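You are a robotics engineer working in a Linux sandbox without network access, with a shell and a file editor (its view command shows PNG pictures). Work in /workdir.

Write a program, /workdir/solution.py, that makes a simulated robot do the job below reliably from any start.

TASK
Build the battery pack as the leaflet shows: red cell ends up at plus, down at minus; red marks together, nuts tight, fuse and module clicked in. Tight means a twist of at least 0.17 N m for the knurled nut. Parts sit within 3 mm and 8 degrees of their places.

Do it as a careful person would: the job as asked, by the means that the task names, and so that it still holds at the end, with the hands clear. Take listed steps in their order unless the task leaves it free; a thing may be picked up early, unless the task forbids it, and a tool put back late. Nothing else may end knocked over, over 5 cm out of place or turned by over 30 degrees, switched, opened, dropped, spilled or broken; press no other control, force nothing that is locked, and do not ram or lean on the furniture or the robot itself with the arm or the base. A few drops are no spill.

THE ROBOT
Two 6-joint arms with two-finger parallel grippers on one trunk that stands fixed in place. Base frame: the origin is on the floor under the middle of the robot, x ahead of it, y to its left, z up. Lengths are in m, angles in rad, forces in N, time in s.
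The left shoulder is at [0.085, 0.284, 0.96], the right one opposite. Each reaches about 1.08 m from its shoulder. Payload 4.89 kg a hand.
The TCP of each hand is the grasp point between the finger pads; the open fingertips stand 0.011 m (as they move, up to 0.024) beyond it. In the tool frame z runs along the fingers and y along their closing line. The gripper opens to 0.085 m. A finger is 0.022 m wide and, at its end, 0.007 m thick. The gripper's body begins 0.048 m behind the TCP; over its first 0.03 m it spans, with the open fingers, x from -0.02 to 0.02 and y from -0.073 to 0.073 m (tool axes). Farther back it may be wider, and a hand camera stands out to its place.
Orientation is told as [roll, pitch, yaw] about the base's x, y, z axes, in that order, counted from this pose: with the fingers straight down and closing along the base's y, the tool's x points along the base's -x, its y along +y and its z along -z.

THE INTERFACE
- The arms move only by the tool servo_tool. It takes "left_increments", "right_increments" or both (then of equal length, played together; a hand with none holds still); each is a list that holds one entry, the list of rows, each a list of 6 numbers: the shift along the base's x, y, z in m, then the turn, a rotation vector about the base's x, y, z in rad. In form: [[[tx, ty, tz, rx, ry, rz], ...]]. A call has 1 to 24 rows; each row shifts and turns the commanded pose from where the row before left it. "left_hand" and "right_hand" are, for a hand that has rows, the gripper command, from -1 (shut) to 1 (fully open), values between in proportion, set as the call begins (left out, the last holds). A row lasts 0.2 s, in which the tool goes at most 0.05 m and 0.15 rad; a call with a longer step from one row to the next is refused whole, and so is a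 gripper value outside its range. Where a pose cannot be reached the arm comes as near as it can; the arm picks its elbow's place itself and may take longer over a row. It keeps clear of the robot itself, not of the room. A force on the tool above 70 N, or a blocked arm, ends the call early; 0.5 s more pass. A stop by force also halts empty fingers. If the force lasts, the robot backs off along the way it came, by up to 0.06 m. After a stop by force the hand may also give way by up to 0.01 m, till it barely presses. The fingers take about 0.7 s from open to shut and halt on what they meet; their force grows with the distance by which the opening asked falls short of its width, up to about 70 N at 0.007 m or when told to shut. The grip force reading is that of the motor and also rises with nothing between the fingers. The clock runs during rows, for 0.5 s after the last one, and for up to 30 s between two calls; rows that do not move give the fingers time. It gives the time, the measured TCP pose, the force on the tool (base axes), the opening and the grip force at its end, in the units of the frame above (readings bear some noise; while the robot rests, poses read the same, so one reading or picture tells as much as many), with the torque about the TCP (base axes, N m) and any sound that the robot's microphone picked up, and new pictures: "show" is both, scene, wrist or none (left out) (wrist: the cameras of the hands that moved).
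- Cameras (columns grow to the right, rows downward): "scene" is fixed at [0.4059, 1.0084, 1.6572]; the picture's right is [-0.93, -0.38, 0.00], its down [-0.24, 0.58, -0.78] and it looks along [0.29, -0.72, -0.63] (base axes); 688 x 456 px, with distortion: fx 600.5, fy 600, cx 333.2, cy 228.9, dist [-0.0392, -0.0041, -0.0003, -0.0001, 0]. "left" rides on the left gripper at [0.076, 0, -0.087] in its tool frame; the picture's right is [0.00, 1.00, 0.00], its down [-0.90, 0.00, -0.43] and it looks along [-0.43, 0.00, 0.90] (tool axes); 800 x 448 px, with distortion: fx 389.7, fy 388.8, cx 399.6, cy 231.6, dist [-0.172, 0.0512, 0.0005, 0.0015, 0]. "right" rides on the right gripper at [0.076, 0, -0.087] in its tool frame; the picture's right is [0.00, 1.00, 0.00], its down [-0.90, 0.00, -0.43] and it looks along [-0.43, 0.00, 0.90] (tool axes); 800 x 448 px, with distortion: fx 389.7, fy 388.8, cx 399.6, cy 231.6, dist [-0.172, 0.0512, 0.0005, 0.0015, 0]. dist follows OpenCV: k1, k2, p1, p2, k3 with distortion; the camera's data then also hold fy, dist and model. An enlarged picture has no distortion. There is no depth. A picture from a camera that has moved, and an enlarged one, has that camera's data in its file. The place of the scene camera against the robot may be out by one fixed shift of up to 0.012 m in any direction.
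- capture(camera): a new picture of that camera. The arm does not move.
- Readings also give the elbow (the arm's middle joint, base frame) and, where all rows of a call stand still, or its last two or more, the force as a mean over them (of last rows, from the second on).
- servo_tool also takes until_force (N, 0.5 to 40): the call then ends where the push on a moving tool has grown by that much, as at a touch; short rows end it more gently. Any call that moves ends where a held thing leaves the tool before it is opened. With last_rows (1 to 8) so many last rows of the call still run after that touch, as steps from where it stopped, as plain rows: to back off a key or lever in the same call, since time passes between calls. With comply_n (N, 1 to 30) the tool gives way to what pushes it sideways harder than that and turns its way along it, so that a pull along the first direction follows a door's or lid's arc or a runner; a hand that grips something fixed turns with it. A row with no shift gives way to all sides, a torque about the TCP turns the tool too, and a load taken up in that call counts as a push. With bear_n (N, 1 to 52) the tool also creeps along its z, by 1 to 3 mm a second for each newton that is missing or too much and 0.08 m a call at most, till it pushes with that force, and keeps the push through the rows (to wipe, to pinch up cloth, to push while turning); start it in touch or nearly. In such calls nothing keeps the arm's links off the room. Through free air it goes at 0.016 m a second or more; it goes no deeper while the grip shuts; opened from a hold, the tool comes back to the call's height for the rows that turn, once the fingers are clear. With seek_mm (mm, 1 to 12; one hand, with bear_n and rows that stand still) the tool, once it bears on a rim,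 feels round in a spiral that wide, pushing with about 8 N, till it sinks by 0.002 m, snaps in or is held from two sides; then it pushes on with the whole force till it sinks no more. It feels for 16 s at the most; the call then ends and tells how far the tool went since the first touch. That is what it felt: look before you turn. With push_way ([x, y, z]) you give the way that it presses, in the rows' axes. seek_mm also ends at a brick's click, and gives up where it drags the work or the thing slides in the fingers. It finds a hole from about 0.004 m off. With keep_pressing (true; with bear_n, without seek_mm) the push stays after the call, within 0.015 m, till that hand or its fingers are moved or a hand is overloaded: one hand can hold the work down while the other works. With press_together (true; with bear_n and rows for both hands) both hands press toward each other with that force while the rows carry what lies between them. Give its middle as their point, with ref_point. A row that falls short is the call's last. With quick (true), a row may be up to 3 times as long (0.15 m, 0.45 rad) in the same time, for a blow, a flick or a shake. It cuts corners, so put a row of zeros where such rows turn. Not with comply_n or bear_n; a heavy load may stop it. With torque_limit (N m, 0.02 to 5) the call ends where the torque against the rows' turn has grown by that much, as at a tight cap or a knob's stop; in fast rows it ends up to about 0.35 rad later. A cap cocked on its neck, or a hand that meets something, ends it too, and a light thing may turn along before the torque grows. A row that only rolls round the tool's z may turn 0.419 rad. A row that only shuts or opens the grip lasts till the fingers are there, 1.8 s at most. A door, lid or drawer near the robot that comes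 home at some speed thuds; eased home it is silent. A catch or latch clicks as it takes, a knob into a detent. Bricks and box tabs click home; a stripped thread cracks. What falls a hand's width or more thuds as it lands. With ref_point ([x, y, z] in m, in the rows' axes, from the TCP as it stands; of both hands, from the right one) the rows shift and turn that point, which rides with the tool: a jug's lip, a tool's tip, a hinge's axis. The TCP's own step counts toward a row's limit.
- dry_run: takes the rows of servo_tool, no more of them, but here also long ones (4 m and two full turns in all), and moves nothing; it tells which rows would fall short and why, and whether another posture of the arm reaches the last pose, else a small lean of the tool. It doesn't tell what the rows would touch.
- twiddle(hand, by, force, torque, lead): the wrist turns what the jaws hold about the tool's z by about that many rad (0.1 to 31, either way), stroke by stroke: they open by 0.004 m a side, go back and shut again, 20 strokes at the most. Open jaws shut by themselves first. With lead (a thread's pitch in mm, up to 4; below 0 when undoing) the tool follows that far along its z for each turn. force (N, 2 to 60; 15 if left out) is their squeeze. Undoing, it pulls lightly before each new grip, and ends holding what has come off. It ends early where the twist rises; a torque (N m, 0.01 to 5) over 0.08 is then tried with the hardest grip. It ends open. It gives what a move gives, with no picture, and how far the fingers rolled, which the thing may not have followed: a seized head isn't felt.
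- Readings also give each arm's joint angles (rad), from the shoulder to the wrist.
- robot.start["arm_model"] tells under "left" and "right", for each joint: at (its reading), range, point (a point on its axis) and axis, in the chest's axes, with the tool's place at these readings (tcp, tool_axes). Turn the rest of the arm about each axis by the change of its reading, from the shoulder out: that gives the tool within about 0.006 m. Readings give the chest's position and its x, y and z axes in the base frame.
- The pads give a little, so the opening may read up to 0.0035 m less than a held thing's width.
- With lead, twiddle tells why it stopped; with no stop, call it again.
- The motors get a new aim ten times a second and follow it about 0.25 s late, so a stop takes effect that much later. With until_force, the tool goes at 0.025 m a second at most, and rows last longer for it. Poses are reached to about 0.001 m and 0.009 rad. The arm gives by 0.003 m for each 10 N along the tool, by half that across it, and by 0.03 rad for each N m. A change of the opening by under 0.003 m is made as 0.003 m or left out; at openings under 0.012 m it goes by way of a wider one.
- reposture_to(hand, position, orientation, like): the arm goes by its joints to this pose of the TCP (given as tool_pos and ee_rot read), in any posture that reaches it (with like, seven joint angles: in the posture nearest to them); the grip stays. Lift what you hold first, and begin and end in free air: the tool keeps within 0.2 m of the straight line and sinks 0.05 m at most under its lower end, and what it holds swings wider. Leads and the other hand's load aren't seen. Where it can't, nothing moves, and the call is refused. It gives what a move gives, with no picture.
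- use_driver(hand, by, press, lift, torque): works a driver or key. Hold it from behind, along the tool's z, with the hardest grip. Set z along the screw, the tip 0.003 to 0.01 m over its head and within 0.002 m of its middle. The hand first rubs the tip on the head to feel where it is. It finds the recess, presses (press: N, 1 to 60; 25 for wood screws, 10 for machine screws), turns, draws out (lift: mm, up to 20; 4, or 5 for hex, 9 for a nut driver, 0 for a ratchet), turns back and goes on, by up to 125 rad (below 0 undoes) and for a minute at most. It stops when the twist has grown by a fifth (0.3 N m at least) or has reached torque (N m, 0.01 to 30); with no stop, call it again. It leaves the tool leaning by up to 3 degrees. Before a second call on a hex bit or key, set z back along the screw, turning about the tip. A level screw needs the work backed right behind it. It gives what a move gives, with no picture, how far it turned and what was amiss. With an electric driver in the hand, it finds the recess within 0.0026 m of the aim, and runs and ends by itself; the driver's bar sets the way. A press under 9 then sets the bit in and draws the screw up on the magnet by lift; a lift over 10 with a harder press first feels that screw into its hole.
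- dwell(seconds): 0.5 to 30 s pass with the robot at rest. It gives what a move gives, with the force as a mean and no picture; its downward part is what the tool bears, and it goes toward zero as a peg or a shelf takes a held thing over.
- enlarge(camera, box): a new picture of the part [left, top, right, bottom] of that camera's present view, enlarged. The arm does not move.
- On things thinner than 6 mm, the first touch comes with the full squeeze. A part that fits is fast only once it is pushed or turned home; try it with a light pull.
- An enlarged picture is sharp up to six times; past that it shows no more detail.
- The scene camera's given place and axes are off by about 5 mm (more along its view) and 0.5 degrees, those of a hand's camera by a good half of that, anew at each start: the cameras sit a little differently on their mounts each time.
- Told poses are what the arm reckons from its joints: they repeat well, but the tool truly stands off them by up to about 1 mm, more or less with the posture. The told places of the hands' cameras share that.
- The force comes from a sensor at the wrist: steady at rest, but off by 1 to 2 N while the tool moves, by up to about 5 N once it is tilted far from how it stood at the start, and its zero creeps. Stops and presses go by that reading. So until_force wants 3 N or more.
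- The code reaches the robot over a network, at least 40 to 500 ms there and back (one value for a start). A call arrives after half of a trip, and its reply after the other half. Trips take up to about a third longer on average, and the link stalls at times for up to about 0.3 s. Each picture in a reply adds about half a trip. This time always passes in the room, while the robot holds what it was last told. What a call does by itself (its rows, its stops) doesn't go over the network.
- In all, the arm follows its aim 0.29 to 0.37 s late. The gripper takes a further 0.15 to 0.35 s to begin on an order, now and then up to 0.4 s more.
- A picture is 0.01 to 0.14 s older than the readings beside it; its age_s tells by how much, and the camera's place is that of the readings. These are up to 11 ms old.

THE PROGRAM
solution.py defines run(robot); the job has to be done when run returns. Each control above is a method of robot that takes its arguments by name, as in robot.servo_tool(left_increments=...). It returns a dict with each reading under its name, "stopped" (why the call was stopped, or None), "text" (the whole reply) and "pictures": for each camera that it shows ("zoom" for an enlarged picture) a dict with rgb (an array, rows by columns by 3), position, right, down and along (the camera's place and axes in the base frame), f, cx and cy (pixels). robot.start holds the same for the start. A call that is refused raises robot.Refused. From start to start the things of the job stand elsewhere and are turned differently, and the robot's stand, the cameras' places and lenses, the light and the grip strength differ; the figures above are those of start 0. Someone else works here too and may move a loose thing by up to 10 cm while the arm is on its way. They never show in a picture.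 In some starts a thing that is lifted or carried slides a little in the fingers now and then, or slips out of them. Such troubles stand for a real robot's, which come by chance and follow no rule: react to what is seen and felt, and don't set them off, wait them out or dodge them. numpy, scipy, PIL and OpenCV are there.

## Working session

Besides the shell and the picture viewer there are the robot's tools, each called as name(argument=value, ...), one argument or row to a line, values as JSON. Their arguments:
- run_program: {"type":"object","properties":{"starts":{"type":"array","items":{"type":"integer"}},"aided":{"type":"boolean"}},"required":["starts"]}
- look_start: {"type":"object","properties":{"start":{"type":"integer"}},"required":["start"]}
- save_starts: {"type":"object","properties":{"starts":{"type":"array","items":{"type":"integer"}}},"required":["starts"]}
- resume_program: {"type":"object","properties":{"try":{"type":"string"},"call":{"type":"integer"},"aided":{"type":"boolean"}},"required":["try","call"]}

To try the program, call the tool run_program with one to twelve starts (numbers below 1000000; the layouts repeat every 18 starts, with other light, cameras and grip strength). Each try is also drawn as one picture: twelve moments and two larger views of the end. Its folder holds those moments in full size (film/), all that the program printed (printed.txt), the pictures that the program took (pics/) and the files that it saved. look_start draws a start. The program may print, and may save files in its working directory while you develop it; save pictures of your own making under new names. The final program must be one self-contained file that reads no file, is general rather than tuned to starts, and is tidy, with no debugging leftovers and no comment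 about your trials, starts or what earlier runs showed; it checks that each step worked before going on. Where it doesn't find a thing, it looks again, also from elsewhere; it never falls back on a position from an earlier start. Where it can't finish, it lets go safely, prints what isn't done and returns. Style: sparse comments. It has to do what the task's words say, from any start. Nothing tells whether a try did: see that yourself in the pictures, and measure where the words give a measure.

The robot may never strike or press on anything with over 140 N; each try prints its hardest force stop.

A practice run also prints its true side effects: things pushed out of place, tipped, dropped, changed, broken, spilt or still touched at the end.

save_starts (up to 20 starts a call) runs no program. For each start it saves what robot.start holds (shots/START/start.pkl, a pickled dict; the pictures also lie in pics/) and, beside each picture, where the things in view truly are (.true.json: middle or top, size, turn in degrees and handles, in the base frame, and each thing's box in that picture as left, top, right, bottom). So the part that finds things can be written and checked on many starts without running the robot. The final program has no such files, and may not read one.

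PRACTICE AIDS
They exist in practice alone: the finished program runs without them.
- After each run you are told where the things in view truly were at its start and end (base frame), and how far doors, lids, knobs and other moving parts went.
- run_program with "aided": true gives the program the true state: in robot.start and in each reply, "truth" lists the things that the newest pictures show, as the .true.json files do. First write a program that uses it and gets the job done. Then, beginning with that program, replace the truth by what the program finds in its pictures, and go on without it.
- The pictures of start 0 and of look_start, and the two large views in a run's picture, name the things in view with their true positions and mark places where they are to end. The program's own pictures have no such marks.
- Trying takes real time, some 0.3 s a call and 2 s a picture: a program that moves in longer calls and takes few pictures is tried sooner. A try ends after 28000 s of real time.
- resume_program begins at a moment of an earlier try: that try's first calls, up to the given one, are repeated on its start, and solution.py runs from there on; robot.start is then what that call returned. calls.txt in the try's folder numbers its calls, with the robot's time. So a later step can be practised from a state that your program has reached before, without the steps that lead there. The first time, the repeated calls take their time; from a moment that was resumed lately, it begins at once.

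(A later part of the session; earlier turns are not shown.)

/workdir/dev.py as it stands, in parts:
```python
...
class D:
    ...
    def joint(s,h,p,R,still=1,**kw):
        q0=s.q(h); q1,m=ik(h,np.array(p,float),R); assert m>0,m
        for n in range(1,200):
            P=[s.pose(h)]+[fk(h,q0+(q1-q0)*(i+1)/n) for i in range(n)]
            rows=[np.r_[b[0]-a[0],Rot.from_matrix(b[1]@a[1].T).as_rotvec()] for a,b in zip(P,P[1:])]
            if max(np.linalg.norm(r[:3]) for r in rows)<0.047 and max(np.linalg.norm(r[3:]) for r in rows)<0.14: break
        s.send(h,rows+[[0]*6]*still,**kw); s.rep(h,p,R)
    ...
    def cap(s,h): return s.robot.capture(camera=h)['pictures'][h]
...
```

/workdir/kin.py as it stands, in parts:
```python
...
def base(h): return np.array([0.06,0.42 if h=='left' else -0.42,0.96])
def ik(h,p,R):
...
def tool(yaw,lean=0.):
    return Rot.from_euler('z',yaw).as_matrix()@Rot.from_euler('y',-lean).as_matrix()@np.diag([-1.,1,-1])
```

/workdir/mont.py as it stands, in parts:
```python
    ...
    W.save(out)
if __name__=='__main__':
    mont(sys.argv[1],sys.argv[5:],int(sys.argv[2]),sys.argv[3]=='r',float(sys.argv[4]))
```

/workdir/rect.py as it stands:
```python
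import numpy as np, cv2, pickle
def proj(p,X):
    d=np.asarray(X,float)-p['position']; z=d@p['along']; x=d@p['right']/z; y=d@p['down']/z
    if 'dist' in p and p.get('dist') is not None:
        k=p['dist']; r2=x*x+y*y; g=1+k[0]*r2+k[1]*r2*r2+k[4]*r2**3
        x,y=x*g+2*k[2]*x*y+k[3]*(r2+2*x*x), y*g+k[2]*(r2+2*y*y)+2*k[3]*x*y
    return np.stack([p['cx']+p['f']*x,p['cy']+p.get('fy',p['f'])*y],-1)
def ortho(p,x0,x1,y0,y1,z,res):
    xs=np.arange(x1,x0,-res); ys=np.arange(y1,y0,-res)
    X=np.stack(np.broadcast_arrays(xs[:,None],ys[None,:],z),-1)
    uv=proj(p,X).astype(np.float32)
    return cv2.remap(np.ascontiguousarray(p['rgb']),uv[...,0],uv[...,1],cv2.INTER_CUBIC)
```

```bash
mkdir -p /workdir/src; cd /workdir; cat > src/10_geometry.py <<'EOF'
"""Builds the battery pack: cells, sleeves, spacer, guards, contact plate, nuts, fuse and module."""
import itertools

import cv2
import numpy as np
from scipy import ndimage
from scipy.optimize import least_squares
from scipy.spatial import ConvexHull
from scipy.spatial.transform import Rotation

MM = 0.001
X, Y, Z = np.eye(3)
HANDS = ('left', 'right')


# ---------------------------------------------------------------- poses (4 x 4 matrices)

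def unit(v):
    return v / np.linalg.norm(v)


def shift(x=0.0, y=0.0, z=0.0):
    T = np.eye(4)
    T[:3, 3] = x, y, z
    return T


def turn(axis, degrees):
    T = np.eye(4)
    T[:3, :3] = Rotation.from_rotvec(np.radians(degrees) * np.asarray(axis, float)).as_matrix()
    return T


def frame(origin, x, z):
    T = np.eye(4)
    T[:3, 2] = unit(z)
    T[:3, 1] = unit(np.cross(z, x))
    T[:3, 0] = np.cross(T[:3, 1], T[:3, 2])
    T[:3, 3] = origin
    return T


def inverse(T):
    out = np.eye(4)
    out[:3, :3] = T[:3, :3].T
    out[:3, 3] = -T[:3, :3].T @ T[:3, 3]
    return out


def apply(T, points):
    return points @ T[:3, :3].T + T[:3, 3]


def nudge(T, step):
    """T shifted by step[:3] and turned about its own origin by step[3:], both in the outer axes."""
    out = T.copy()
    out[:3, :3] = Rotation.from_rotvec(step[3:]).as_matrix() @ T[:3, :3]
    out[:3, 3] += step[:3]
    return out


def between(A, B):
    return np.r_[B[:3, 3] - A[:3, 3], Rotation.from_matrix(B[:3, :3] @ A[:3, :3].T).as_rotvec()]


def distance(A, B):
    return np.linalg.norm(A[:3, 3] - B[:3, 3])


def angle(a, b):
    return np.degrees(np.arccos(np.clip(unit(a) @ unit(b), -1, 1)))


def heading(v):
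    return np.degrees(np.arctan2(v[1], v[0]))


# ---------------------------------------------------------------- shapes (sizes in mm)

class Piece:
    """A convex solid, or a flat marking that shows from the side it faces."""

    def __init__(self, points, colour=None, facing=None):
        self.points = np.asarray(points, float) * MM
        self.colour, self.facing, self.planes = colour, facing, None
        self.centre = self.points.mean(0)
        self.radius = np.linalg.norm(self.points - self.centre, axis=1).max()
        if facing is None:
            self.planes = np.unique(ConvexHull(self.points).equations.round(6), axis=0)

    def gap(self, points):
        return (points @ self.planes[:, :3].T + self.planes[:, 3]).max(-1)

    def hides(self, eye, points, slack=0.5 * MM):
        start = self.planes[:, :3] @ eye + self.planes[:, 3] + slack
        end = points @ self.planes[:, :3].T + self.planes[:, 3] + slack
        with np.errstate(divide='ignore', invalid='ignore'):
            cut = start / (start - end)
        enter = np.where((start > 0) & (end <= 0), cut, 0).max(1)
        leave = np.where((start <= 0) & (end > 0), cut, 1).min(1)
        return (enter < leave) & ~((start > 0) & (end > 0)).any(1)


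def box(x, y, z, colour=None, bevel=0.0):
    corners = np.array(list(itertools.product(x, y, z)), float)
    inward = np.sign(corners.mean(0) - corners) * bevel
    return Piece(np.vstack([corners + inward * keep for keep in 1 - np.eye(3)]), colour)


def circle(x, y, radius, z, sides=28):
    a = np.arange(sides) * 2 * np.pi / sides
    return np.c_[x + radius * np.cos(a), y + radius * np.sin(a), np.full(sides, z)]


def rod(x, y, radius, z, colour=None, bevel=0.0, sides=28):
    rings = [(radius - bevel, z[0]), (radius, z[0] + bevel), (radius, z[1] - bevel), (radius - bevel, z[1])]
    return Piece(np.vstack([circle(x, y, r, h, sides) for r, h in dict.fromkeys(rings)]), colour)


def disc(x, y, radius, z, colour, facing=Z):
    return Piece(circle(x, y, radius, z), colour, facing)


def patch(x, y, z, colour):
    return Piece([(a, b, z) for a in x for b in y], colour, Z)


def around(middle, half):
    return middle - half, middle + half
EOF
cat > src/30_vision.py <<'EOF'


# ---------------------------------------------------------------- pictures and model fitting

CONTRAST = {name: np.array(weights, np.float32) for name, weights in {
    'light': (.33, .33, .33), 'dark': (-.33, -.33, -.33), 'red': (.8, -.6, -.2), 'green': (-.7, 1, -.3),
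    'blue': (-.9, 0, .9), 'yellow': (.4, .4, -.8), 'orange': (.8, -.2, -.6), 'purple': (.3, -.9, .6)}.items()}


class View:
    def __init__(self, picture, correction=np.eye(4), blockers=()):
        self.rgb = np.ascontiguousarray(picture['rgb'])
        self.told = frame(picture['position'], picture['right'], picture['along'])
        self.pose = self.told @ correction
        self.focal = np.array([picture['f'], picture.get('fy', picture['f'])])
        self.middle = np.array([picture['cx'], picture['cy']])
        self.dist = np.array(picture.get('dist', np.zeros(5)), float)
        self.size = np.array(self.rgb.shape[1::-1])
        self.blockers = list(blockers)
        self.smooth = cv2.GaussianBlur(self.rgb.astype(np.float32), (0, 0), 0.8)
        self.maps = {}

    @property
    def eye(self):
        return self.pose[:3, 3]

    def project(self, points, pose=None):
        local = apply(inverse(self.pose if pose is None else pose), points)
        depth = np.maximum(local[..., 2], 1e-3)
        x, y = local[..., 0] / depth, local[..., 1] / depth
        k1, k2, p1, p2, k3 = self.dist
        r2 = np.minimum(x * x + y * y, 4.0)
        gain = 1 + r2 * (k1 + r2 * (k2 + r2 * k3))
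        return self.middle + self.focal * np.stack([x * gain + 2 * p1 * x * y + p2 * (r2 + 2 * x * x),
                                                    y * gain + 2 * p2 * x * y + p1 * (r2 + 2 * y * y)], -1)

    def ray(self, pixel):
        wanted = (np.asarray(pixel, float) - self.middle) / self.focal
        xy = wanted
        for _ in range(12):
            r2 = xy @ xy
            xy = wanted / (1 + r2 * (self.dist[0] + r2 * self.dist[1]))
        return unit(self.pose[:3, :3] @ np.r_[xy, 1])

    def on_level(self, pixel, z):
        ray = self.ray(pixel)
        return self.eye + ray * (z - self.eye[2]) / min(ray[2], -1e-3)

    def inside(self, pixels, border=2):
        return ((pixels >= border) & (pixels <= self.size - 1 - border)).all(-1)

    def pixel_size(self, point):
        return max((point - self.eye) @ self.pose[:3, 2], 1e-3) / self.focal[0]

    def shows(self, points, others=()):
        seen = self.inside(self.project(points))
        for pieces, pose in [*self.blockers, *others]:
            back = inverse(pose)
            seen &= ~hidden(pieces, apply(back, self.eye), apply(back, points))
        return seen


def sample(image, pixels):
    flat = pixels.reshape(-1, 2).astype(np.float32)
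    count = len(flat)
    flat = np.resize(flat, (-(-count // 512), 512, 2))
    values = cv2.remap(image, flat, None, cv2.INTER_LINEAR, borderMode=cv2.BORDER_REPLICATE)
    return values.reshape(-1, *image.shape[2:])[:count].reshape(*pixels.shape[:-1], *image.shape[2:])


def hidden(pieces, eye, points):
    out = np.zeros(len(points), bool)
    rays = points - eye
    rays /= np.linalg.norm(rays, axis=1, keepdims=True)
    for piece in pieces:
        if piece.planes is not None:
            to = piece.centre - eye
            near = ~out & (to @ to - (rays @ to) ** 2 < piece.radius ** 2)
            if near.any():
                out[near] = piece.hides(eye, points[near])
    return out


def outline(pieces, pose, view, others=()):
    """Visible contour points of a model in its own frame, with image normals and the piece of each."""
    eye = apply(inverse(pose), view.eye)
    scale = view.pixel_size(pose[:3, 3])
    found = []
    for index, piece in enumerate(pieces):
        if piece.colour is None or piece.facing is not None and unit(eye - piece.centre) @ piece.facing < 0.2:
            continue
        pixels = view.project(apply(pose, piece.points))
        ring = cv2.convexHull(pixels.astype(np.float32), returnPoints=False)[:, 0]
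        after = np.roll(ring, -1)
        edges = pixels[after] - pixels[ring]
        lengths = np.linalg.norm(edges, axis=1) + 1e-9
        ends = np.cumsum(lengths)
        count = int(np.clip(ends[-1] * scale / (2 * MM), 12, 70))
        at = (np.arange(count) + 0.5) * ends[-1] / count
        k = np.searchsorted(ends, at)
        share = (1 - (ends[k] - at) / lengths[k])[:, None]
        points = piece.points[ring[k]] * (1 - share) + piece.points[after[k]] * share
        normals = np.c_[edges[k, 1], -edges[k, 0]] / lengths[k, None]
        normals *= np.sign(((pixels[ring[k]] - pixels.mean(0)) * normals).sum(1, keepdims=True))
        found.append(np.c_[points, normals, np.full(count, index)])
    if not found:
        return np.zeros((0, 3)), np.zeros((0, 2)), np.zeros(0, int)
    found = np.vstack(found)
    found = found[view.shows(apply(pose, found[:, :3]), [(pieces, pose), *others])]
    return found[:, :3], found[:, 3:5], found[:, 5].astype(int)


def match(pieces, pose, view, reach, others=()):
    """Looks across the model's contours for the picture's edges, up to reach (m) away."""
    points, normals, index = outline(pieces, pose, view, others)
    if not len(points):
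        return points, normals, np.zeros((0, 2)), np.zeros(0), index
    pixels = view.project(apply(pose, points))
    span = max(reach / view.pixel_size(pose[:3, 3]), 2.0)
    step = max(0.5, span / 14)
    steps = np.arange(-int(span / step) - 2, int(span / step) + 3) * step
    along = normals[:, ::-1] * [1, -1]
    lines = pixels[:, None] + normals[:, None] * steps[:, None]
    profile = sum(sample(view.smooth, lines + side * along[:, None]) for side in (-1.5, 0, 1.5)) / 3
    fall = (profile[:, :-2] - profile[:, 2:]) / (2 * step) ** 0.5
    strength = np.linalg.norm(fall, axis=2) / 1.7
    for i in np.unique(index):
        if pieces[i].colour in CONTRAST:
            mine = index == i
            strength[mine] = np.sqrt(np.maximum(fall[mine] @ CONTRAST[pieces[i].colour], 0) * strength[mine])
    inner = strength[:, 1:-1]
    peak = (inner >= strength[:, :-2]) & (inner >= strength[:, 2:])
    best = (peak * np.sqrt(inner) * np.exp(-0.7 * (steps[2:-2] / span) ** 2)).argmax(1) + 1
    rows = np.arange(len(best))
    before, top, after = (strength[rows, best + k] for k in (-1, 0, 1))
    offset = steps[best + 1] + step * np.clip((before - after) / np.minimum(2 * (before - 2 * top + after), -1e-6), -.5, .5)
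    weight = np.clip((top - 1.5) / 4, 0, 1) * peak[rows, best - 1]
    return points, normals, pixels + normals * offset[:, None], weight, index


def misses(pose, view, found, camera=None):
    points, normals, edges = found[:3]
    return ((view.project(apply(pose, points), camera) - edges) * normals).sum(1) * view.pixel_size(pose[:3, 3])


def fit(pieces, guess, views, spread, reach=4 * MM, axes=np.eye(3), others=()):
    """Refines a pose on the pictures' edges. spread: its doubt along and about the axes (mm, degrees).

    Gives the pose and the share of the contour that the pictures bear out."""
    basis = np.kron(np.eye(2), axes) * np.r_[np.array(spread[:3]) * MM, np.radians(spread[3:])]
    state = np.zeros(6)
    fine = max(0.3 * MM, 0.8 * np.mean([view.pixel_size(guess[:3, 3]) for view in views]))
    for width in np.geomspace(max(reach, 2 * fine), 2 * fine, 5):
        pose = nudge(guess, basis @ state)
        found = [match(pieces, pose, view, width, others) for view in views]
        weight = np.concatenate([f[3] for f in found])
        if weight.sum() < 6:
            return guess, 0.0

        def errors(s):
            moved = nudge(guess, basis @ s)
            return np.concatenate([misses(moved, view, f) for view, f in zip(views, found)])

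        error = errors(state)
        slope = np.stack([(errors(state + 1e-3 * e) - error) / 1e-3 for e in np.eye(6)], 1)
        change = np.zeros(6)
        for soft in np.geomspace(0.6 * width, max(0.15 * width, fine / 2), 6):
            w = weight / (1 + ((error + slope @ change) / soft) ** 2) ** 2 / (4 * fine + soft) ** 2
            change = -np.linalg.solve(slope.T * w @ slope + np.eye(6), slope.T * w @ error + state)
        state += change
    return nudge(guess, basis @ state), float(np.mean(weight * (np.abs(errors(state)) < fine * 1.3)))
EOF
cat > lab.py <<'EOF'
import pickle, glob, json, sys, time
for f in sorted(glob.glob('/workdir/src/[0-3]*.py')): exec(compile(open(f).read(), f, 'exec'))
from PIL import Image
np.set_printoptions(precision=4,suppress=True,linewidth=200)
def draw(view, items, scale=1):
    im=cv2.resize(view.rgb,None,fx=scale,fy=scale,interpolation=cv2.INTER_CUBIC)
    for pieces,pose in items:
        pts,n,i=outline(pieces,pose,view)
        if len(pts):
            for u,v in (view.project(apply(pose,pts))+.5)*scale-.5:
                cv2.circle(im,(int(u*16),int(v*16)),16,(0,255,255),-1,cv2.LINE_AA,4)
    return im
def sheet(ims,cols,path='/workdir/pics/a.png',width=None,rot=True):
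    h,w=ims[0].shape[:2]
    if width: h=int(h*width/w); w=width
    ims=[cv2.resize(i[::-1,::-1] if rot else i,(w,h),interpolation=cv2.INTER_AREA) for i in ims]
    while len(ims)%cols: ims.append(ims[0]*0)
    Image.fromarray(np.vstack([np.hstack(ims[i:i+cols]) for i in range(0,len(ims),cols)])).save(path)
def bundle(build, dims, pose, hv, corr, free_cam=True, free_pose=(0,1,2,3,4,5), reaches=(5,4,3,2,1.5,1,.7,.5,.5)):
    """dims dict refined along with pose and camera corrections"""
    names=list(dims); hands=sorted({h for h,v in hv}) if free_cam else []
    for reach in reaches:
        pieces=build(**dims)
        for h,v in hv: v.pose=v.told@corr[h]
        found=[match(pieces,pose,v,reach*MM) for h,v in hv]
        # derivative of contour points wrt dims through nearest vertices
        dP=[]
        for n in names:
            p2=build(**{**dims,n:dims[n]+1e-2}); row=[]
            for f in found:
                D=np.zeros_like(f[0])
                for i in np.unique(f[4]):
                    m=f[4]==i; V=pieces[i].points; dV=(p2[i].points-V)/1e-2
                    A=np.c_[V,np.ones(len(V))]; coef=np.linalg.lstsq(A,dV,rcond=1e-9)[0]
                    D[m]=np.c_[f[0][m],np.ones(m.sum())]@coef
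                row.append(D)
            dP.append(row)
        fp=list(free_pose)
        def unpack(x):
            s=np.zeros(6); s[fp]=x[:len(fp)]*1e-3
            c={h:corr[h]@nudge(np.eye(4),x[len(fp)+6*i:len(fp)+6*i+6]*1e-3) for i,h in enumerate(hands)}
            return nudge(pose,s),{**corr,**c},x[len(fp)+6*len(hands):]
        def res(x):
            P,c,dd=unpack(x); o=[]
            for k,((h,v),f) in enumerate(zip(hv,found)):
                pts=f[0]+sum(d*dP[j][k] for j,d in enumerate(dd)) if len(dd) else f[0]
                o.append(misses(P,v,(pts,f[1],f[2]),v.told@c[h])*f[3]/MM)
            return np.concatenate(o+[x*0.02])
        r=least_squares(res,np.zeros(len(fp)+6*len(hands)+len(names)),loss='cauchy',f_scale=max(reach*.2,.12),max_nfev=15)
        pose,corr,dd=unpack(r.x); dims={n:dims[n]+d for n,d in zip(names,dd)}
    for h,v in hv: v.pose=v.told@corr[h]
    print('median miss mm',np.median(np.abs(r.fun)).round(3),'pos',pose[:3,3],'rot',np.degrees(Rotation.from_matrix(pose[:3,:3]).as_rotvec()).round(2),{n:round(float(d),2) for n,d in dims.items()})
    return dims,pose,corr
EOF
cat > m1.py <<'EOF'
from lab import *
out=pickle.load(open('runs/005_start1/out.pkl','rb'))
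def holder(pitch=25.5,row=22,pr=12.3,sx=39.5,sw=1.8,sl=50.3,ml=7.7,mw=1.6,rx=-28.5,ry=70,rhx=8,rhy=9):
    P=[]
    for k in (-1.5,-.5,.5,1.5):
        P+=[disc(s*row,k*pitch,pr,0,'dark') for s in (-1,1)]
        P.append(patch((-mw,mw),around(k*pitch,ml),0,'light'))
        if k in (1.5,-.5): P.append(patch((-ml,ml),around(k*pitch,mw),0,'light'))
    P+=[patch(around(s*sx,sw),(-sl,sl),0,'dark') for s in (-1,1)]
    P.append(patch(around(rx,rhx),around(ry,rhy),0,'red'))
    return P
import inspect
def defaults(f): return {k:v.default for k,v in inspect.signature(f).parameters.items()}
if __name__=='__main__':
    hv=[(h,View(p)) for h,p,_ in out['holder']]
    corr={h:np.eye(4) for h in HANDS}
    pose=shift(0.78,-0.03,0.778)
    for h,v in hv:
        t=time.time();P,q=fit(holder(),pose,[v],(5,5,3,.1,.1,3),reach=8*MM); print(h,P[:3,3],q,time.time()-t)
    _,pose,corr=bundle(lambda:holder(),{},pose,hv,corr,free_pose=(0,1,2,5),reaches=(7,5,4,3,2,1))
    dims,pose,corr=bundle(holder,defaults(holder),pose,hv,corr,free_pose=(0,1,2,5),reaches=(1,.7,.5))
    for h in HANDS: print(h,between(np.eye(4),corr[h]))
    for h,v in hv:
        P,q=fit(holder(**dims),pose,[v],(5,5,3,.1,.1,3),reach=2*MM); print(h,between(pose,P)*1000,q)
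    pickle.dump(corr,open('corr1.pkl','wb'))
    sheet([draw(v,[(holder(**dims),pose)]) for h,v in (hv[0],hv[7])],2)
EOF
python3 m1.py
```

```text
right [ 0.7817 -0.0329  0.7807] 0.6124632358551025 0.054657936096191406
right [ 0.7816 -0.0289  0.7801] 0.5536627173423767 0.05086016654968262
right [ 0.7774 -0.0335  0.7795] 0.5545638799667358 0.05073952674865723
right [ 0.7773 -0.0301  0.781 ] 0.6554089784622192 0.05340981483459473
right [ 0.7795 -0.0324  0.7815] 0.5704331994056702 0.048684120178222656
right [ 0.7814 -0.031   0.781 ] 0.5233556032180786 0.045885324478149414
left [ 0.7759 -0.0283  0.7825] 0.6894264221191406 0.05112576484680176
left [ 0.7793 -0.0328  0.7821] 0.8265306353569031 0.04822587966918945
left [ 0.7803 -0.0257  0.7811] 0.697965681552887 0.048276424407958984
left [ 0.7833 -0.0308  0.7825] 0.6924692988395691 0.05255532264709473
median miss mm 0.168 pos [ 0.7798 -0.0305  0.7779] rot [0.  0.  0.3] {}
median miss mm 0.09 pos [ 0.7814 -0.0323  0.7762] rot [0.   0.   0.58] {'pitch': 29.31, 'row': 24.81, 'pr': 13.55, 'sx': 45.13, 'sw': 1.98, 'sl': 56.73, 'ml': 8.63, 'mw': 2.11, 'rx': -33.91, 'ry': 81.12, 'rhx': 9.14, 'rhy': 10.28}
left [-0.002   0.0062 -0.0266 -0.0076  0.0063 -0.0065]
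right [ 0.0003  0.0035 -0.0296  0.0026  0.0095 -0.013 ]
right [ 0.0248  0.0538  0.0961  0.0296  0.022  -1.1229] 0.9167361855506897
right [ 0.1888 -0.1861 -0.1548  0.0061  0.0119 -0.1926] 0.8726381659507751
right [-0.2948 -0.2996 -0.4693  0.0105 -0.0009 -1.3839] 0.8721741437911987
right [ 0.0277 -0.0743 -0.0799 -0.05   -0.0597 -1.0712] 0.9439398050308228
right [-0.2863  0.1966  0.2761 -0.0399  0.0151  1.0131] 0.958884596824646
right [-0.1308 -0.0575  0.1242 -0.0277 -0.0307  1.4752] 0.8174848556518555
left [-0.2408  2.1122  0.7026 -0.0011  0.0327 -0.6411] 0.9470910429954529
left [ 0.0128  0.1446 -0.2    -0.0187 -0.0055 -0.0035] 0.6463455557823181
left [-0.0508  2.1221  0.5242 -0.0385  0.0036 -0.317 ] 0.9455556869506836
left [-0.0795  0.6669 -0.2067 -0.0031  0.0001  0.7579] 0.5825638771057129
```

View /workdir/pics/a.png

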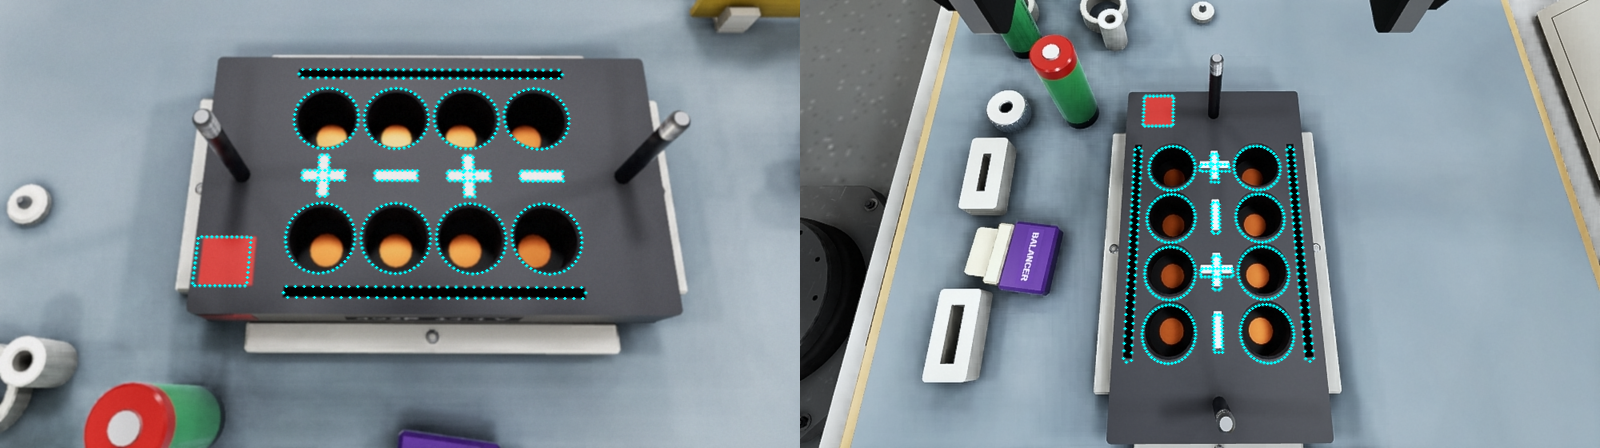

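```bash
cd /workdir; cat > m2.py <<'EOF'
from m1 import *
hv=[(h,View(p)) for h,p,_ in out['holder']]
corr={h:np.eye(4) for h in HANDS}
d=dict(row=22,pr=12,sx=40,sw=1.8,sl=50.3,ml=7.7,mw=1.8,rx=-30,ry=70,rhx=8,rhy=9)
_,H,corr=bundle(lambda:holder(26,**d),{},shift(0.78,-0.03,0.778),hv,corr,free_pose=(0,1,2,5),reaches=(7,5,4,3,2,1))
dims,H,corr=bundle(lambda **k:holder(26,**k),d,H,hv,corr,free_pose=(0,1,2,5),reaches=(2,1,.7,.5))
for h in HANDS: print(h,between(np.eye(4),corr[h]))
for h,v in hv:
    P,q=fit(holder(26,**dims),H,[v],(5,5,3,.1,.1,3),reach=2*MM); print(h,between(H,P)*1000,round(q,2))
pickle.dump(corr,open('corr1.pkl','wb'))
def run(f,name,pose,fp,reaches=(3,2,1.5,1,.7,.5),views=None,sel=(0,-1)):
    hv=views or [(h,View(p)) for h,p,_ in out[name]]
    d,P,_=bundle(f,defaults(f),pose,hv,corr,free_cam=False,free_pose=fp,reaches=reaches)
    ims.extend(draw(hv[i][1],[(f(**d),P)]) for i in sel)
    return P
ims=[]
def studs(sy=68,r=3,top=62,hx=47,hy=81):
    return [rod(0,s*sy,r,(top-9,top),'any',bevel=.6) for s in (-1,1)]+[box((-hx,hx),(-hy,hy),(-26,0),'dark')]
run(studs,'holder',H,(),sel=(4,))
def plate(hx=47,hy=82,t=6,px0=20,px1=36,py0=5,py1=47,rx=-31,ry=68,rhx=8,rhy=9,sy=68,sr=3.6,bx=14,by=38,bt=20,f0=11,f1=31.5,fw=1.7,m0=-6.5,m1=-31.5,mw=2.7,yx0=23,yx1=39,yy0=-57,yy1=-75,yt=13):
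    P=[box((-hx,hx),(-hy,hy),(0,t),'green'),box((-bx,bx),(-by,by),(t,bt)),patch((-bx,bx),(-by,by),bt,'any')]
    P+=[patch((a*px0,a*px1),(b*py0,b*py1),t,'orange') for a in (-1,1) for b in (-1,1)]
    P+=[patch(around(rx,rhx),around(ry,rhy),t,'red'),patch((-fw,fw),(f0,f1),bt,'dark'),patch((-mw,mw),(m0,m1),bt,'dark'),box((yx0,yx1),(yy0,yy1),(t,yt),'yellow',1.5)]
    return P+[disc(0,s*sy,sr,t,'dark') for s in (-1,1)]
run(plate,'plate',shift(0.668,-0.26,0.758),(0,1,5),sel=(2,))
def spacer(hx=37,hy=55,t=6,ex=13,ey=80,row=22,pitch=26,pr=12.3,rx=5,ry=34,rt=18,sy=68,br=7,bt=18,sr=3.6):
    P=[box((-hx,hx),(-hy,hy),(0,t),'blue'),box((-ex,ex),(-ey,ey),(0,t),'blue'),box((-rx,rx),(-ry,ry),(t,rt),'any',1.5)]
    P+=[rod(0,s*sy,br,(t,bt),'any',1) for s in (-1,1)]+[disc(0,s*sy,sr,bt,'dark') for s in (-1,1)]
    return P+[disc(s*row,k*pitch,pr,t,'any') for s in (-1,1) for k in (-1.5,-.5,.5,1.5)]
run(spacer,'spacer',shift(0.785,-0.26,0.758),(0,1,5),sel=(2,0))
def fuse(w=14,h=20,t=5,bw=9.5,bl=12,bt=1.5):
    return [box((-t,t),(-w,w),(0,h),'orange',1.5),box((-bt,bt),(-bw,bw),(-bl,0),'any',.5)]
hv=[(h,View(p,corr[h])) for h,p,_ in out['fuse']]
v=hv[0][1]; c=v.on_level([799-(1013-720)*800/720,447-(1432-1206)*800/720],0.76); print(c)
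g=frame(c+[0.01,0,-0.004],Z,np.array([-1,-0.13,-0.1]))
run(fuse,'fuse',g,(0,1,2,3,4,5),sel=(0,-1))
def module(w=16,h=22,t=7,cw=15,cl=6,ct=6,bw=12,bl=18,bt=2.5):
    return [box((-t,t),(-w,w),(0,h),'purple',1.5),box((-ct,ct),(-cw,cw),(-cl,0),'any',1.5),box((-bt,bt),(-bw,bw),(-bl,-cl),'any',.5)]
hv=[(h,View(p,corr[h])) for h,p,_ in out['module']]
v=hv[-1][1]; c=v.on_level([799-(443)*800/720,447-(965-804)*800/720],0.764); print(c)
g=frame(c+[0,0,-0.007],Z,np.array([1,-0.03,0]))
run(module,'module',g,(0,1,2,3,4,5),sel=(0,-1))
sheet(ims,2)
EOF
python3 m2.py
```

```text
median miss mm 0.09 pos [ 0.78   -0.0309  0.7778] rot [0.   0.   0.62] {}
median miss mm 0.078 pos [ 0.7801 -0.031   0.7777] rot [0.   0.   0.59] {'row': 22.02, 'pr': 12.02, 'sx': 40.03, 'sw': 1.76, 'sl': 50.27, 'ml': 7.64, 'mw': 1.88, 'rx': -30.03, 'ry': 69.98, 'rhx': 8.1, 'rhy': 9.26}
left [-0.0017  0.0003  0.0031 -0.0067  0.006  -0.0065]
right [ 0.0001 -0.0024  0.0003  0.0018  0.01   -0.0131]
right [ 0.008   0.0118  0.0853  0.0329  0.0172 -0.7155] 0.95
right [ 0.1081 -0.1083 -0.0115  0.0178  0.0181 -0.1079] 0.89
right [-0.2876 -0.2603 -0.4244  0.0017 -0.005  -0.7694] 0.91
right [ 0.0293 -0.0805 -0.0866 -0.0487 -0.0504 -0.6444] 0.97
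right [-0.3035  0.2307  0.2488 -0.0417 -0.013   1.7521] 0.98
right [-0.1414  0.0013  0.1782 -0.0185 -0.0226  1.9314] 0.83
left [-0.196   2.0787  0.566  -0.0022  0.0375 -0.5662] 0.98
left [-0.0174  1.8192  0.2993  0.0242  0.0076 -0.4206] 0.99
left [-0.018   1.9455  0.3269 -0.029  -0.0015 -0.2121] 0.98
left [ 0.0089  1.8502  0.2155 -0.0035 -0.0368  0.4672] 0.99
median miss mm 0.066 pos [ 0.7801 -0.031   0.7777] rot [0.   0.   0.59] {'sy': 67.81, 'r': 1.95, 'top': 60.4, 'hx': 46.98, 'hy': 81.92}
median miss mm 0.088 pos [ 0.6677 -0.2611  0.758 ] rot [0.   0.   0.62] {'hx': 46.9, 'hy': 81.88, 't': 4.95, 'px0': 19.85, 'px1': 36.22, 'py0': 4.91, 'py1': 47.13, 'rx': -32.19, 'ry': 68.02, 'rhx': 8.17, 'rhy': 9.2, 'sy': 67.19, 'sr': 3.92, 'bx': 14.29, 'by': 38.16, 'bt': 19.69, 'f0': 10.82, 'f1': 31.16, 'fw': 1.59, 'm0': -6.82, 'm1': -31.12, 'mw': 2.52, 'yx0': 25.1, 'yx1': 41.19, 'yy0': -57.04, 'yy1': -75.15, 'yt': 12.42}
median miss mm 0.11 pos [ 0.7846 -0.261   0.758 ] rot [0.   0.   0.57] {'hx': 37.2, 'hy': 56.09, 't': 6.6, 'ex': 13.12, 'ey': 80.02, 'row': 22.98, 'pitch': 25.78, 'pr': 12.21, 'rx': 4.73, 'ry': 33.75, 'rt': 19.24, 'sy': 67.98, 'br': 7.38, 'bt': 18.82, 'sr': 3.42}
[0.7475 0.2941 0.76  ]
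median miss mm 0.074 pos [0.7585 0.2969 0.7567] rot [  8.77 -97.     8.27] {'w': 14.56, 'h': 20.99, 't': 4.74, 'bw': 9.99, 'bl': 12.05, 'bt': -1.3}
[ 0.6712 -0.0339  0.764 ]
median miss mm 0.065 pos [ 0.6728 -0.0336  0.7595] rot [120.59  -6.9  127.23] {'w': 16.86, 'h': 23.72, 't': 1.84, 'cw': 15.06, 'cl': 7.21, 'ct': 2.97, 'bw': 12.04, 'bl': 20.3, 'bt': 1.06}
```

View /workdir/pics/a.png

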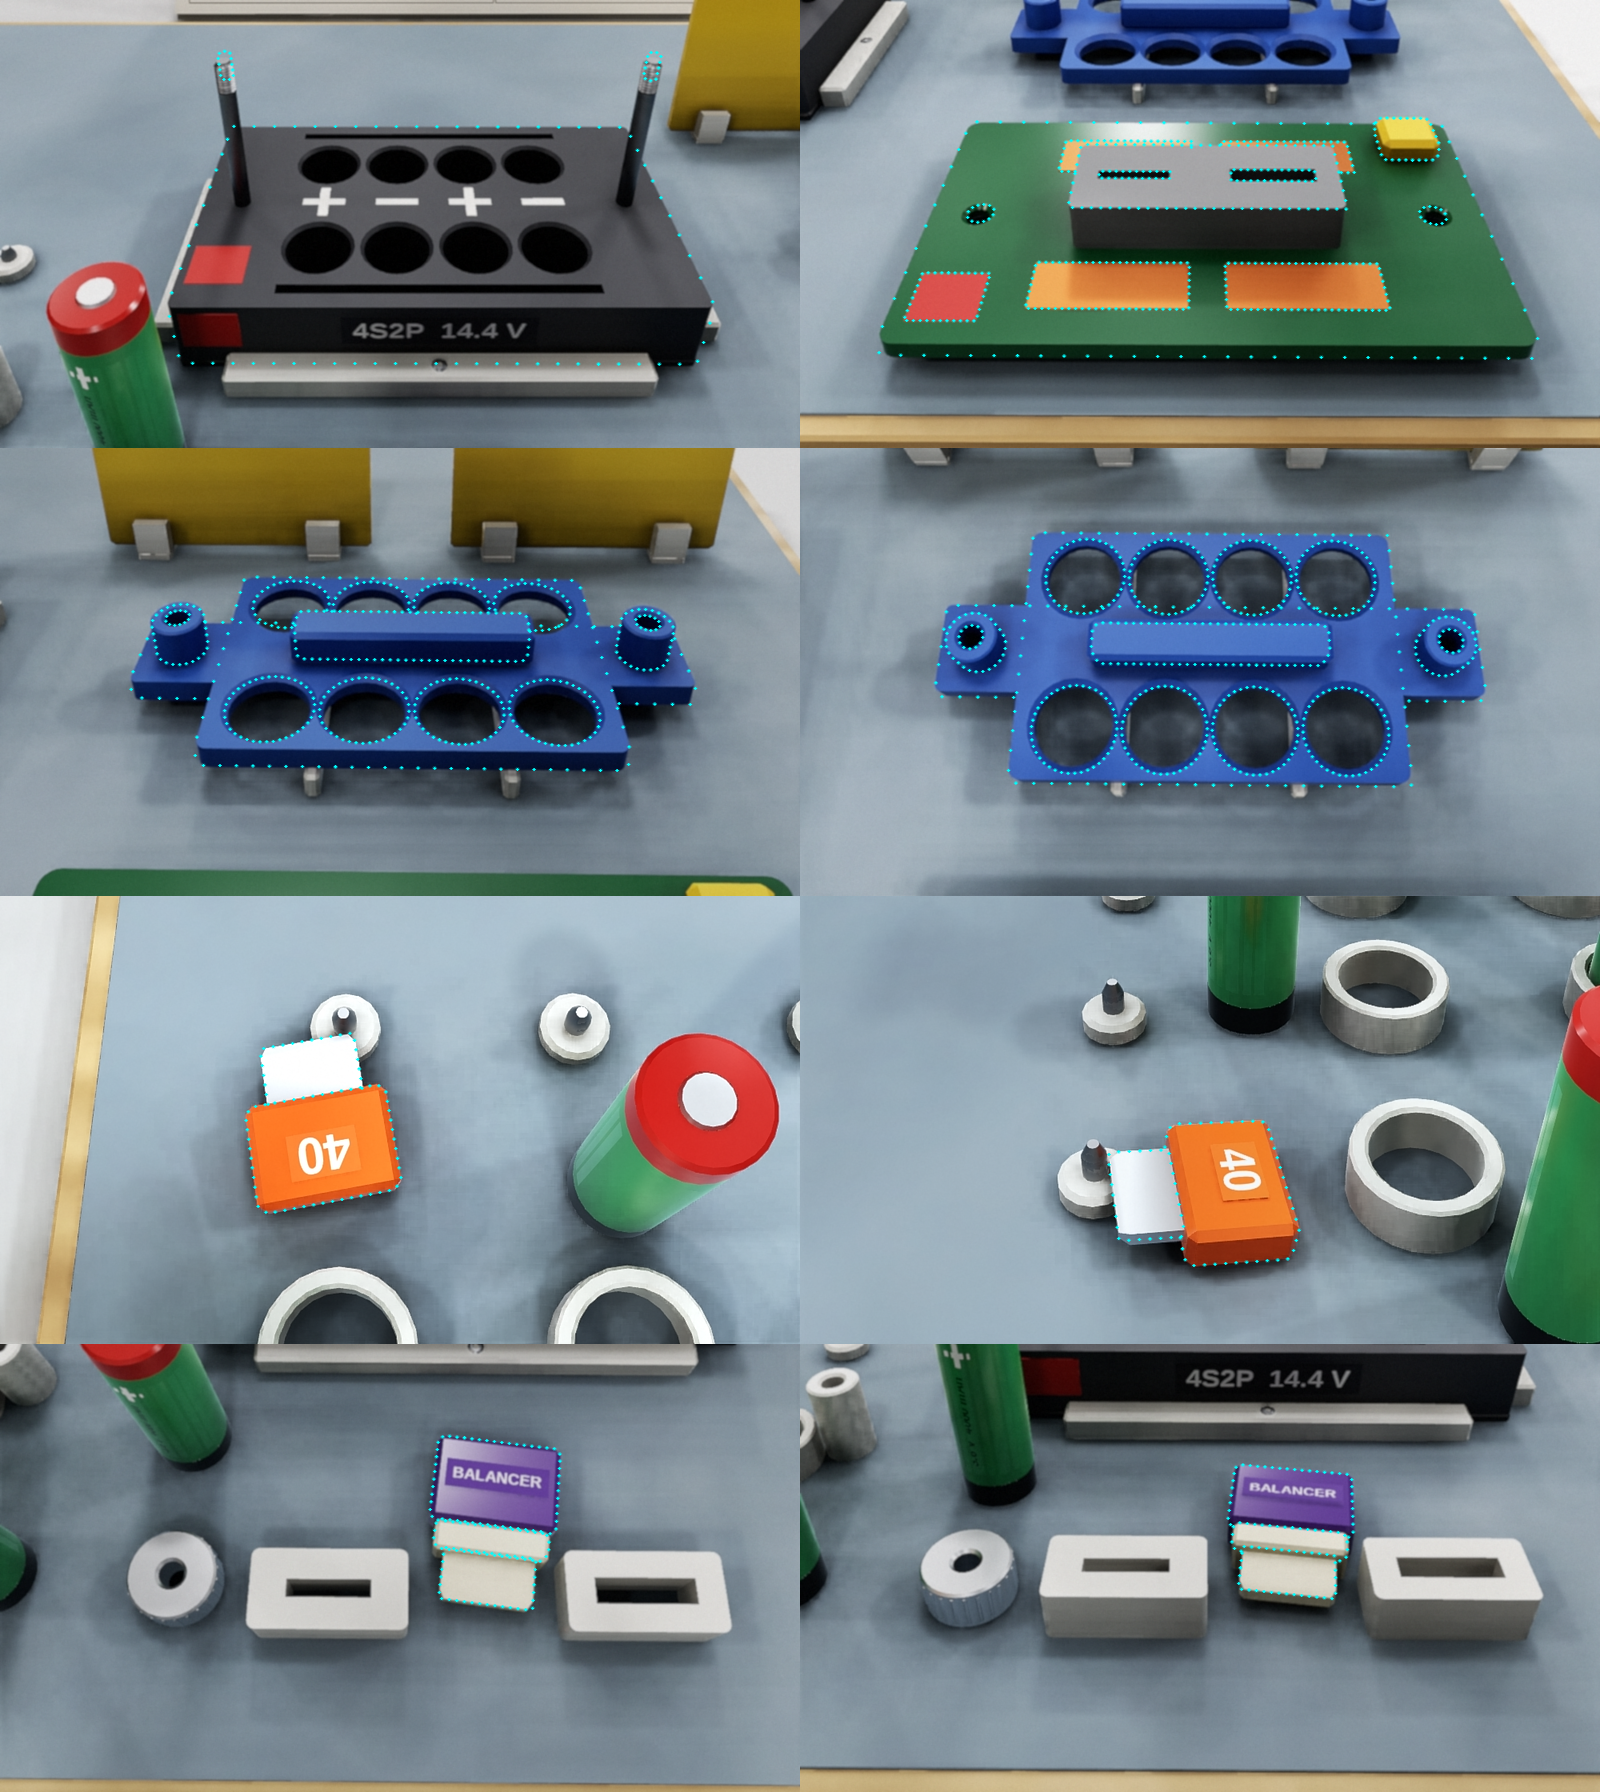

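```bash
cd /workdir
cat > solution.py <<'EOF'
import sys; sys.path.insert(0,'/workdir')
from dev import *
def run(robot):
    d=D(robot)
    tr=robot.start['truth']
    if isinstance(tr,dict): tr=[t for v in tr.values() for t in (v if isinstance(v,list) else v.get('things',[]))]
    g=max((t['centre'] for t in tr if t['name']=='side guard'),key=lambda c:c[1])
    H=np.array([g[0]-0.081,g[1]+0.165,0.778])
    out={'H':H,'truth':tr,'survey':[],'cal':[]}
    d.rep=lambda *a:None
    def go(h,p,R):
        p=np.array(p)
        while ik(h,p,R)[1]<0.012: p[:2]+=(base(h)-p)[:2]*0.01
        d.joint(h,p,R,still=2)
    for h,o,ys,s in (('left','right',(0.40,0.22,0.04),-1),('right','left',(-0.14,-0.32),1)):
        go(o,[0.45,s*0.5,1.05],tool(0))
        for k,y in enumerate(ys):
            for x in ((-0.13,-0.02) if k%2 else (-0.02,-0.13)):
                go(h,[H[0]+x,H[1]+y,1.0],tool(0)); out['survey'].append((h,d.cap(h),d.pose(h)))
        for yaw,lean,dx,dy,z in ((0,0,-0.05,-s*0.08,0.92),(0,0,0,0,0.90),(s*90,0,0,-s*0.05,0.92),(s*150,0,0,-s*0.02,0.90),(s*45,30,-0.08,-s*0.08,0.9)):
            go(h,[H[0]+dx,H[1]+dy,z],tool(np.radians(yaw),np.radians(lean))); out['cal'].append((h,d.cap(h),d.pose(h)))
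    pickle.dump(out,open('out.pkl','wb'))
EOF
```

```text
(no output)
```

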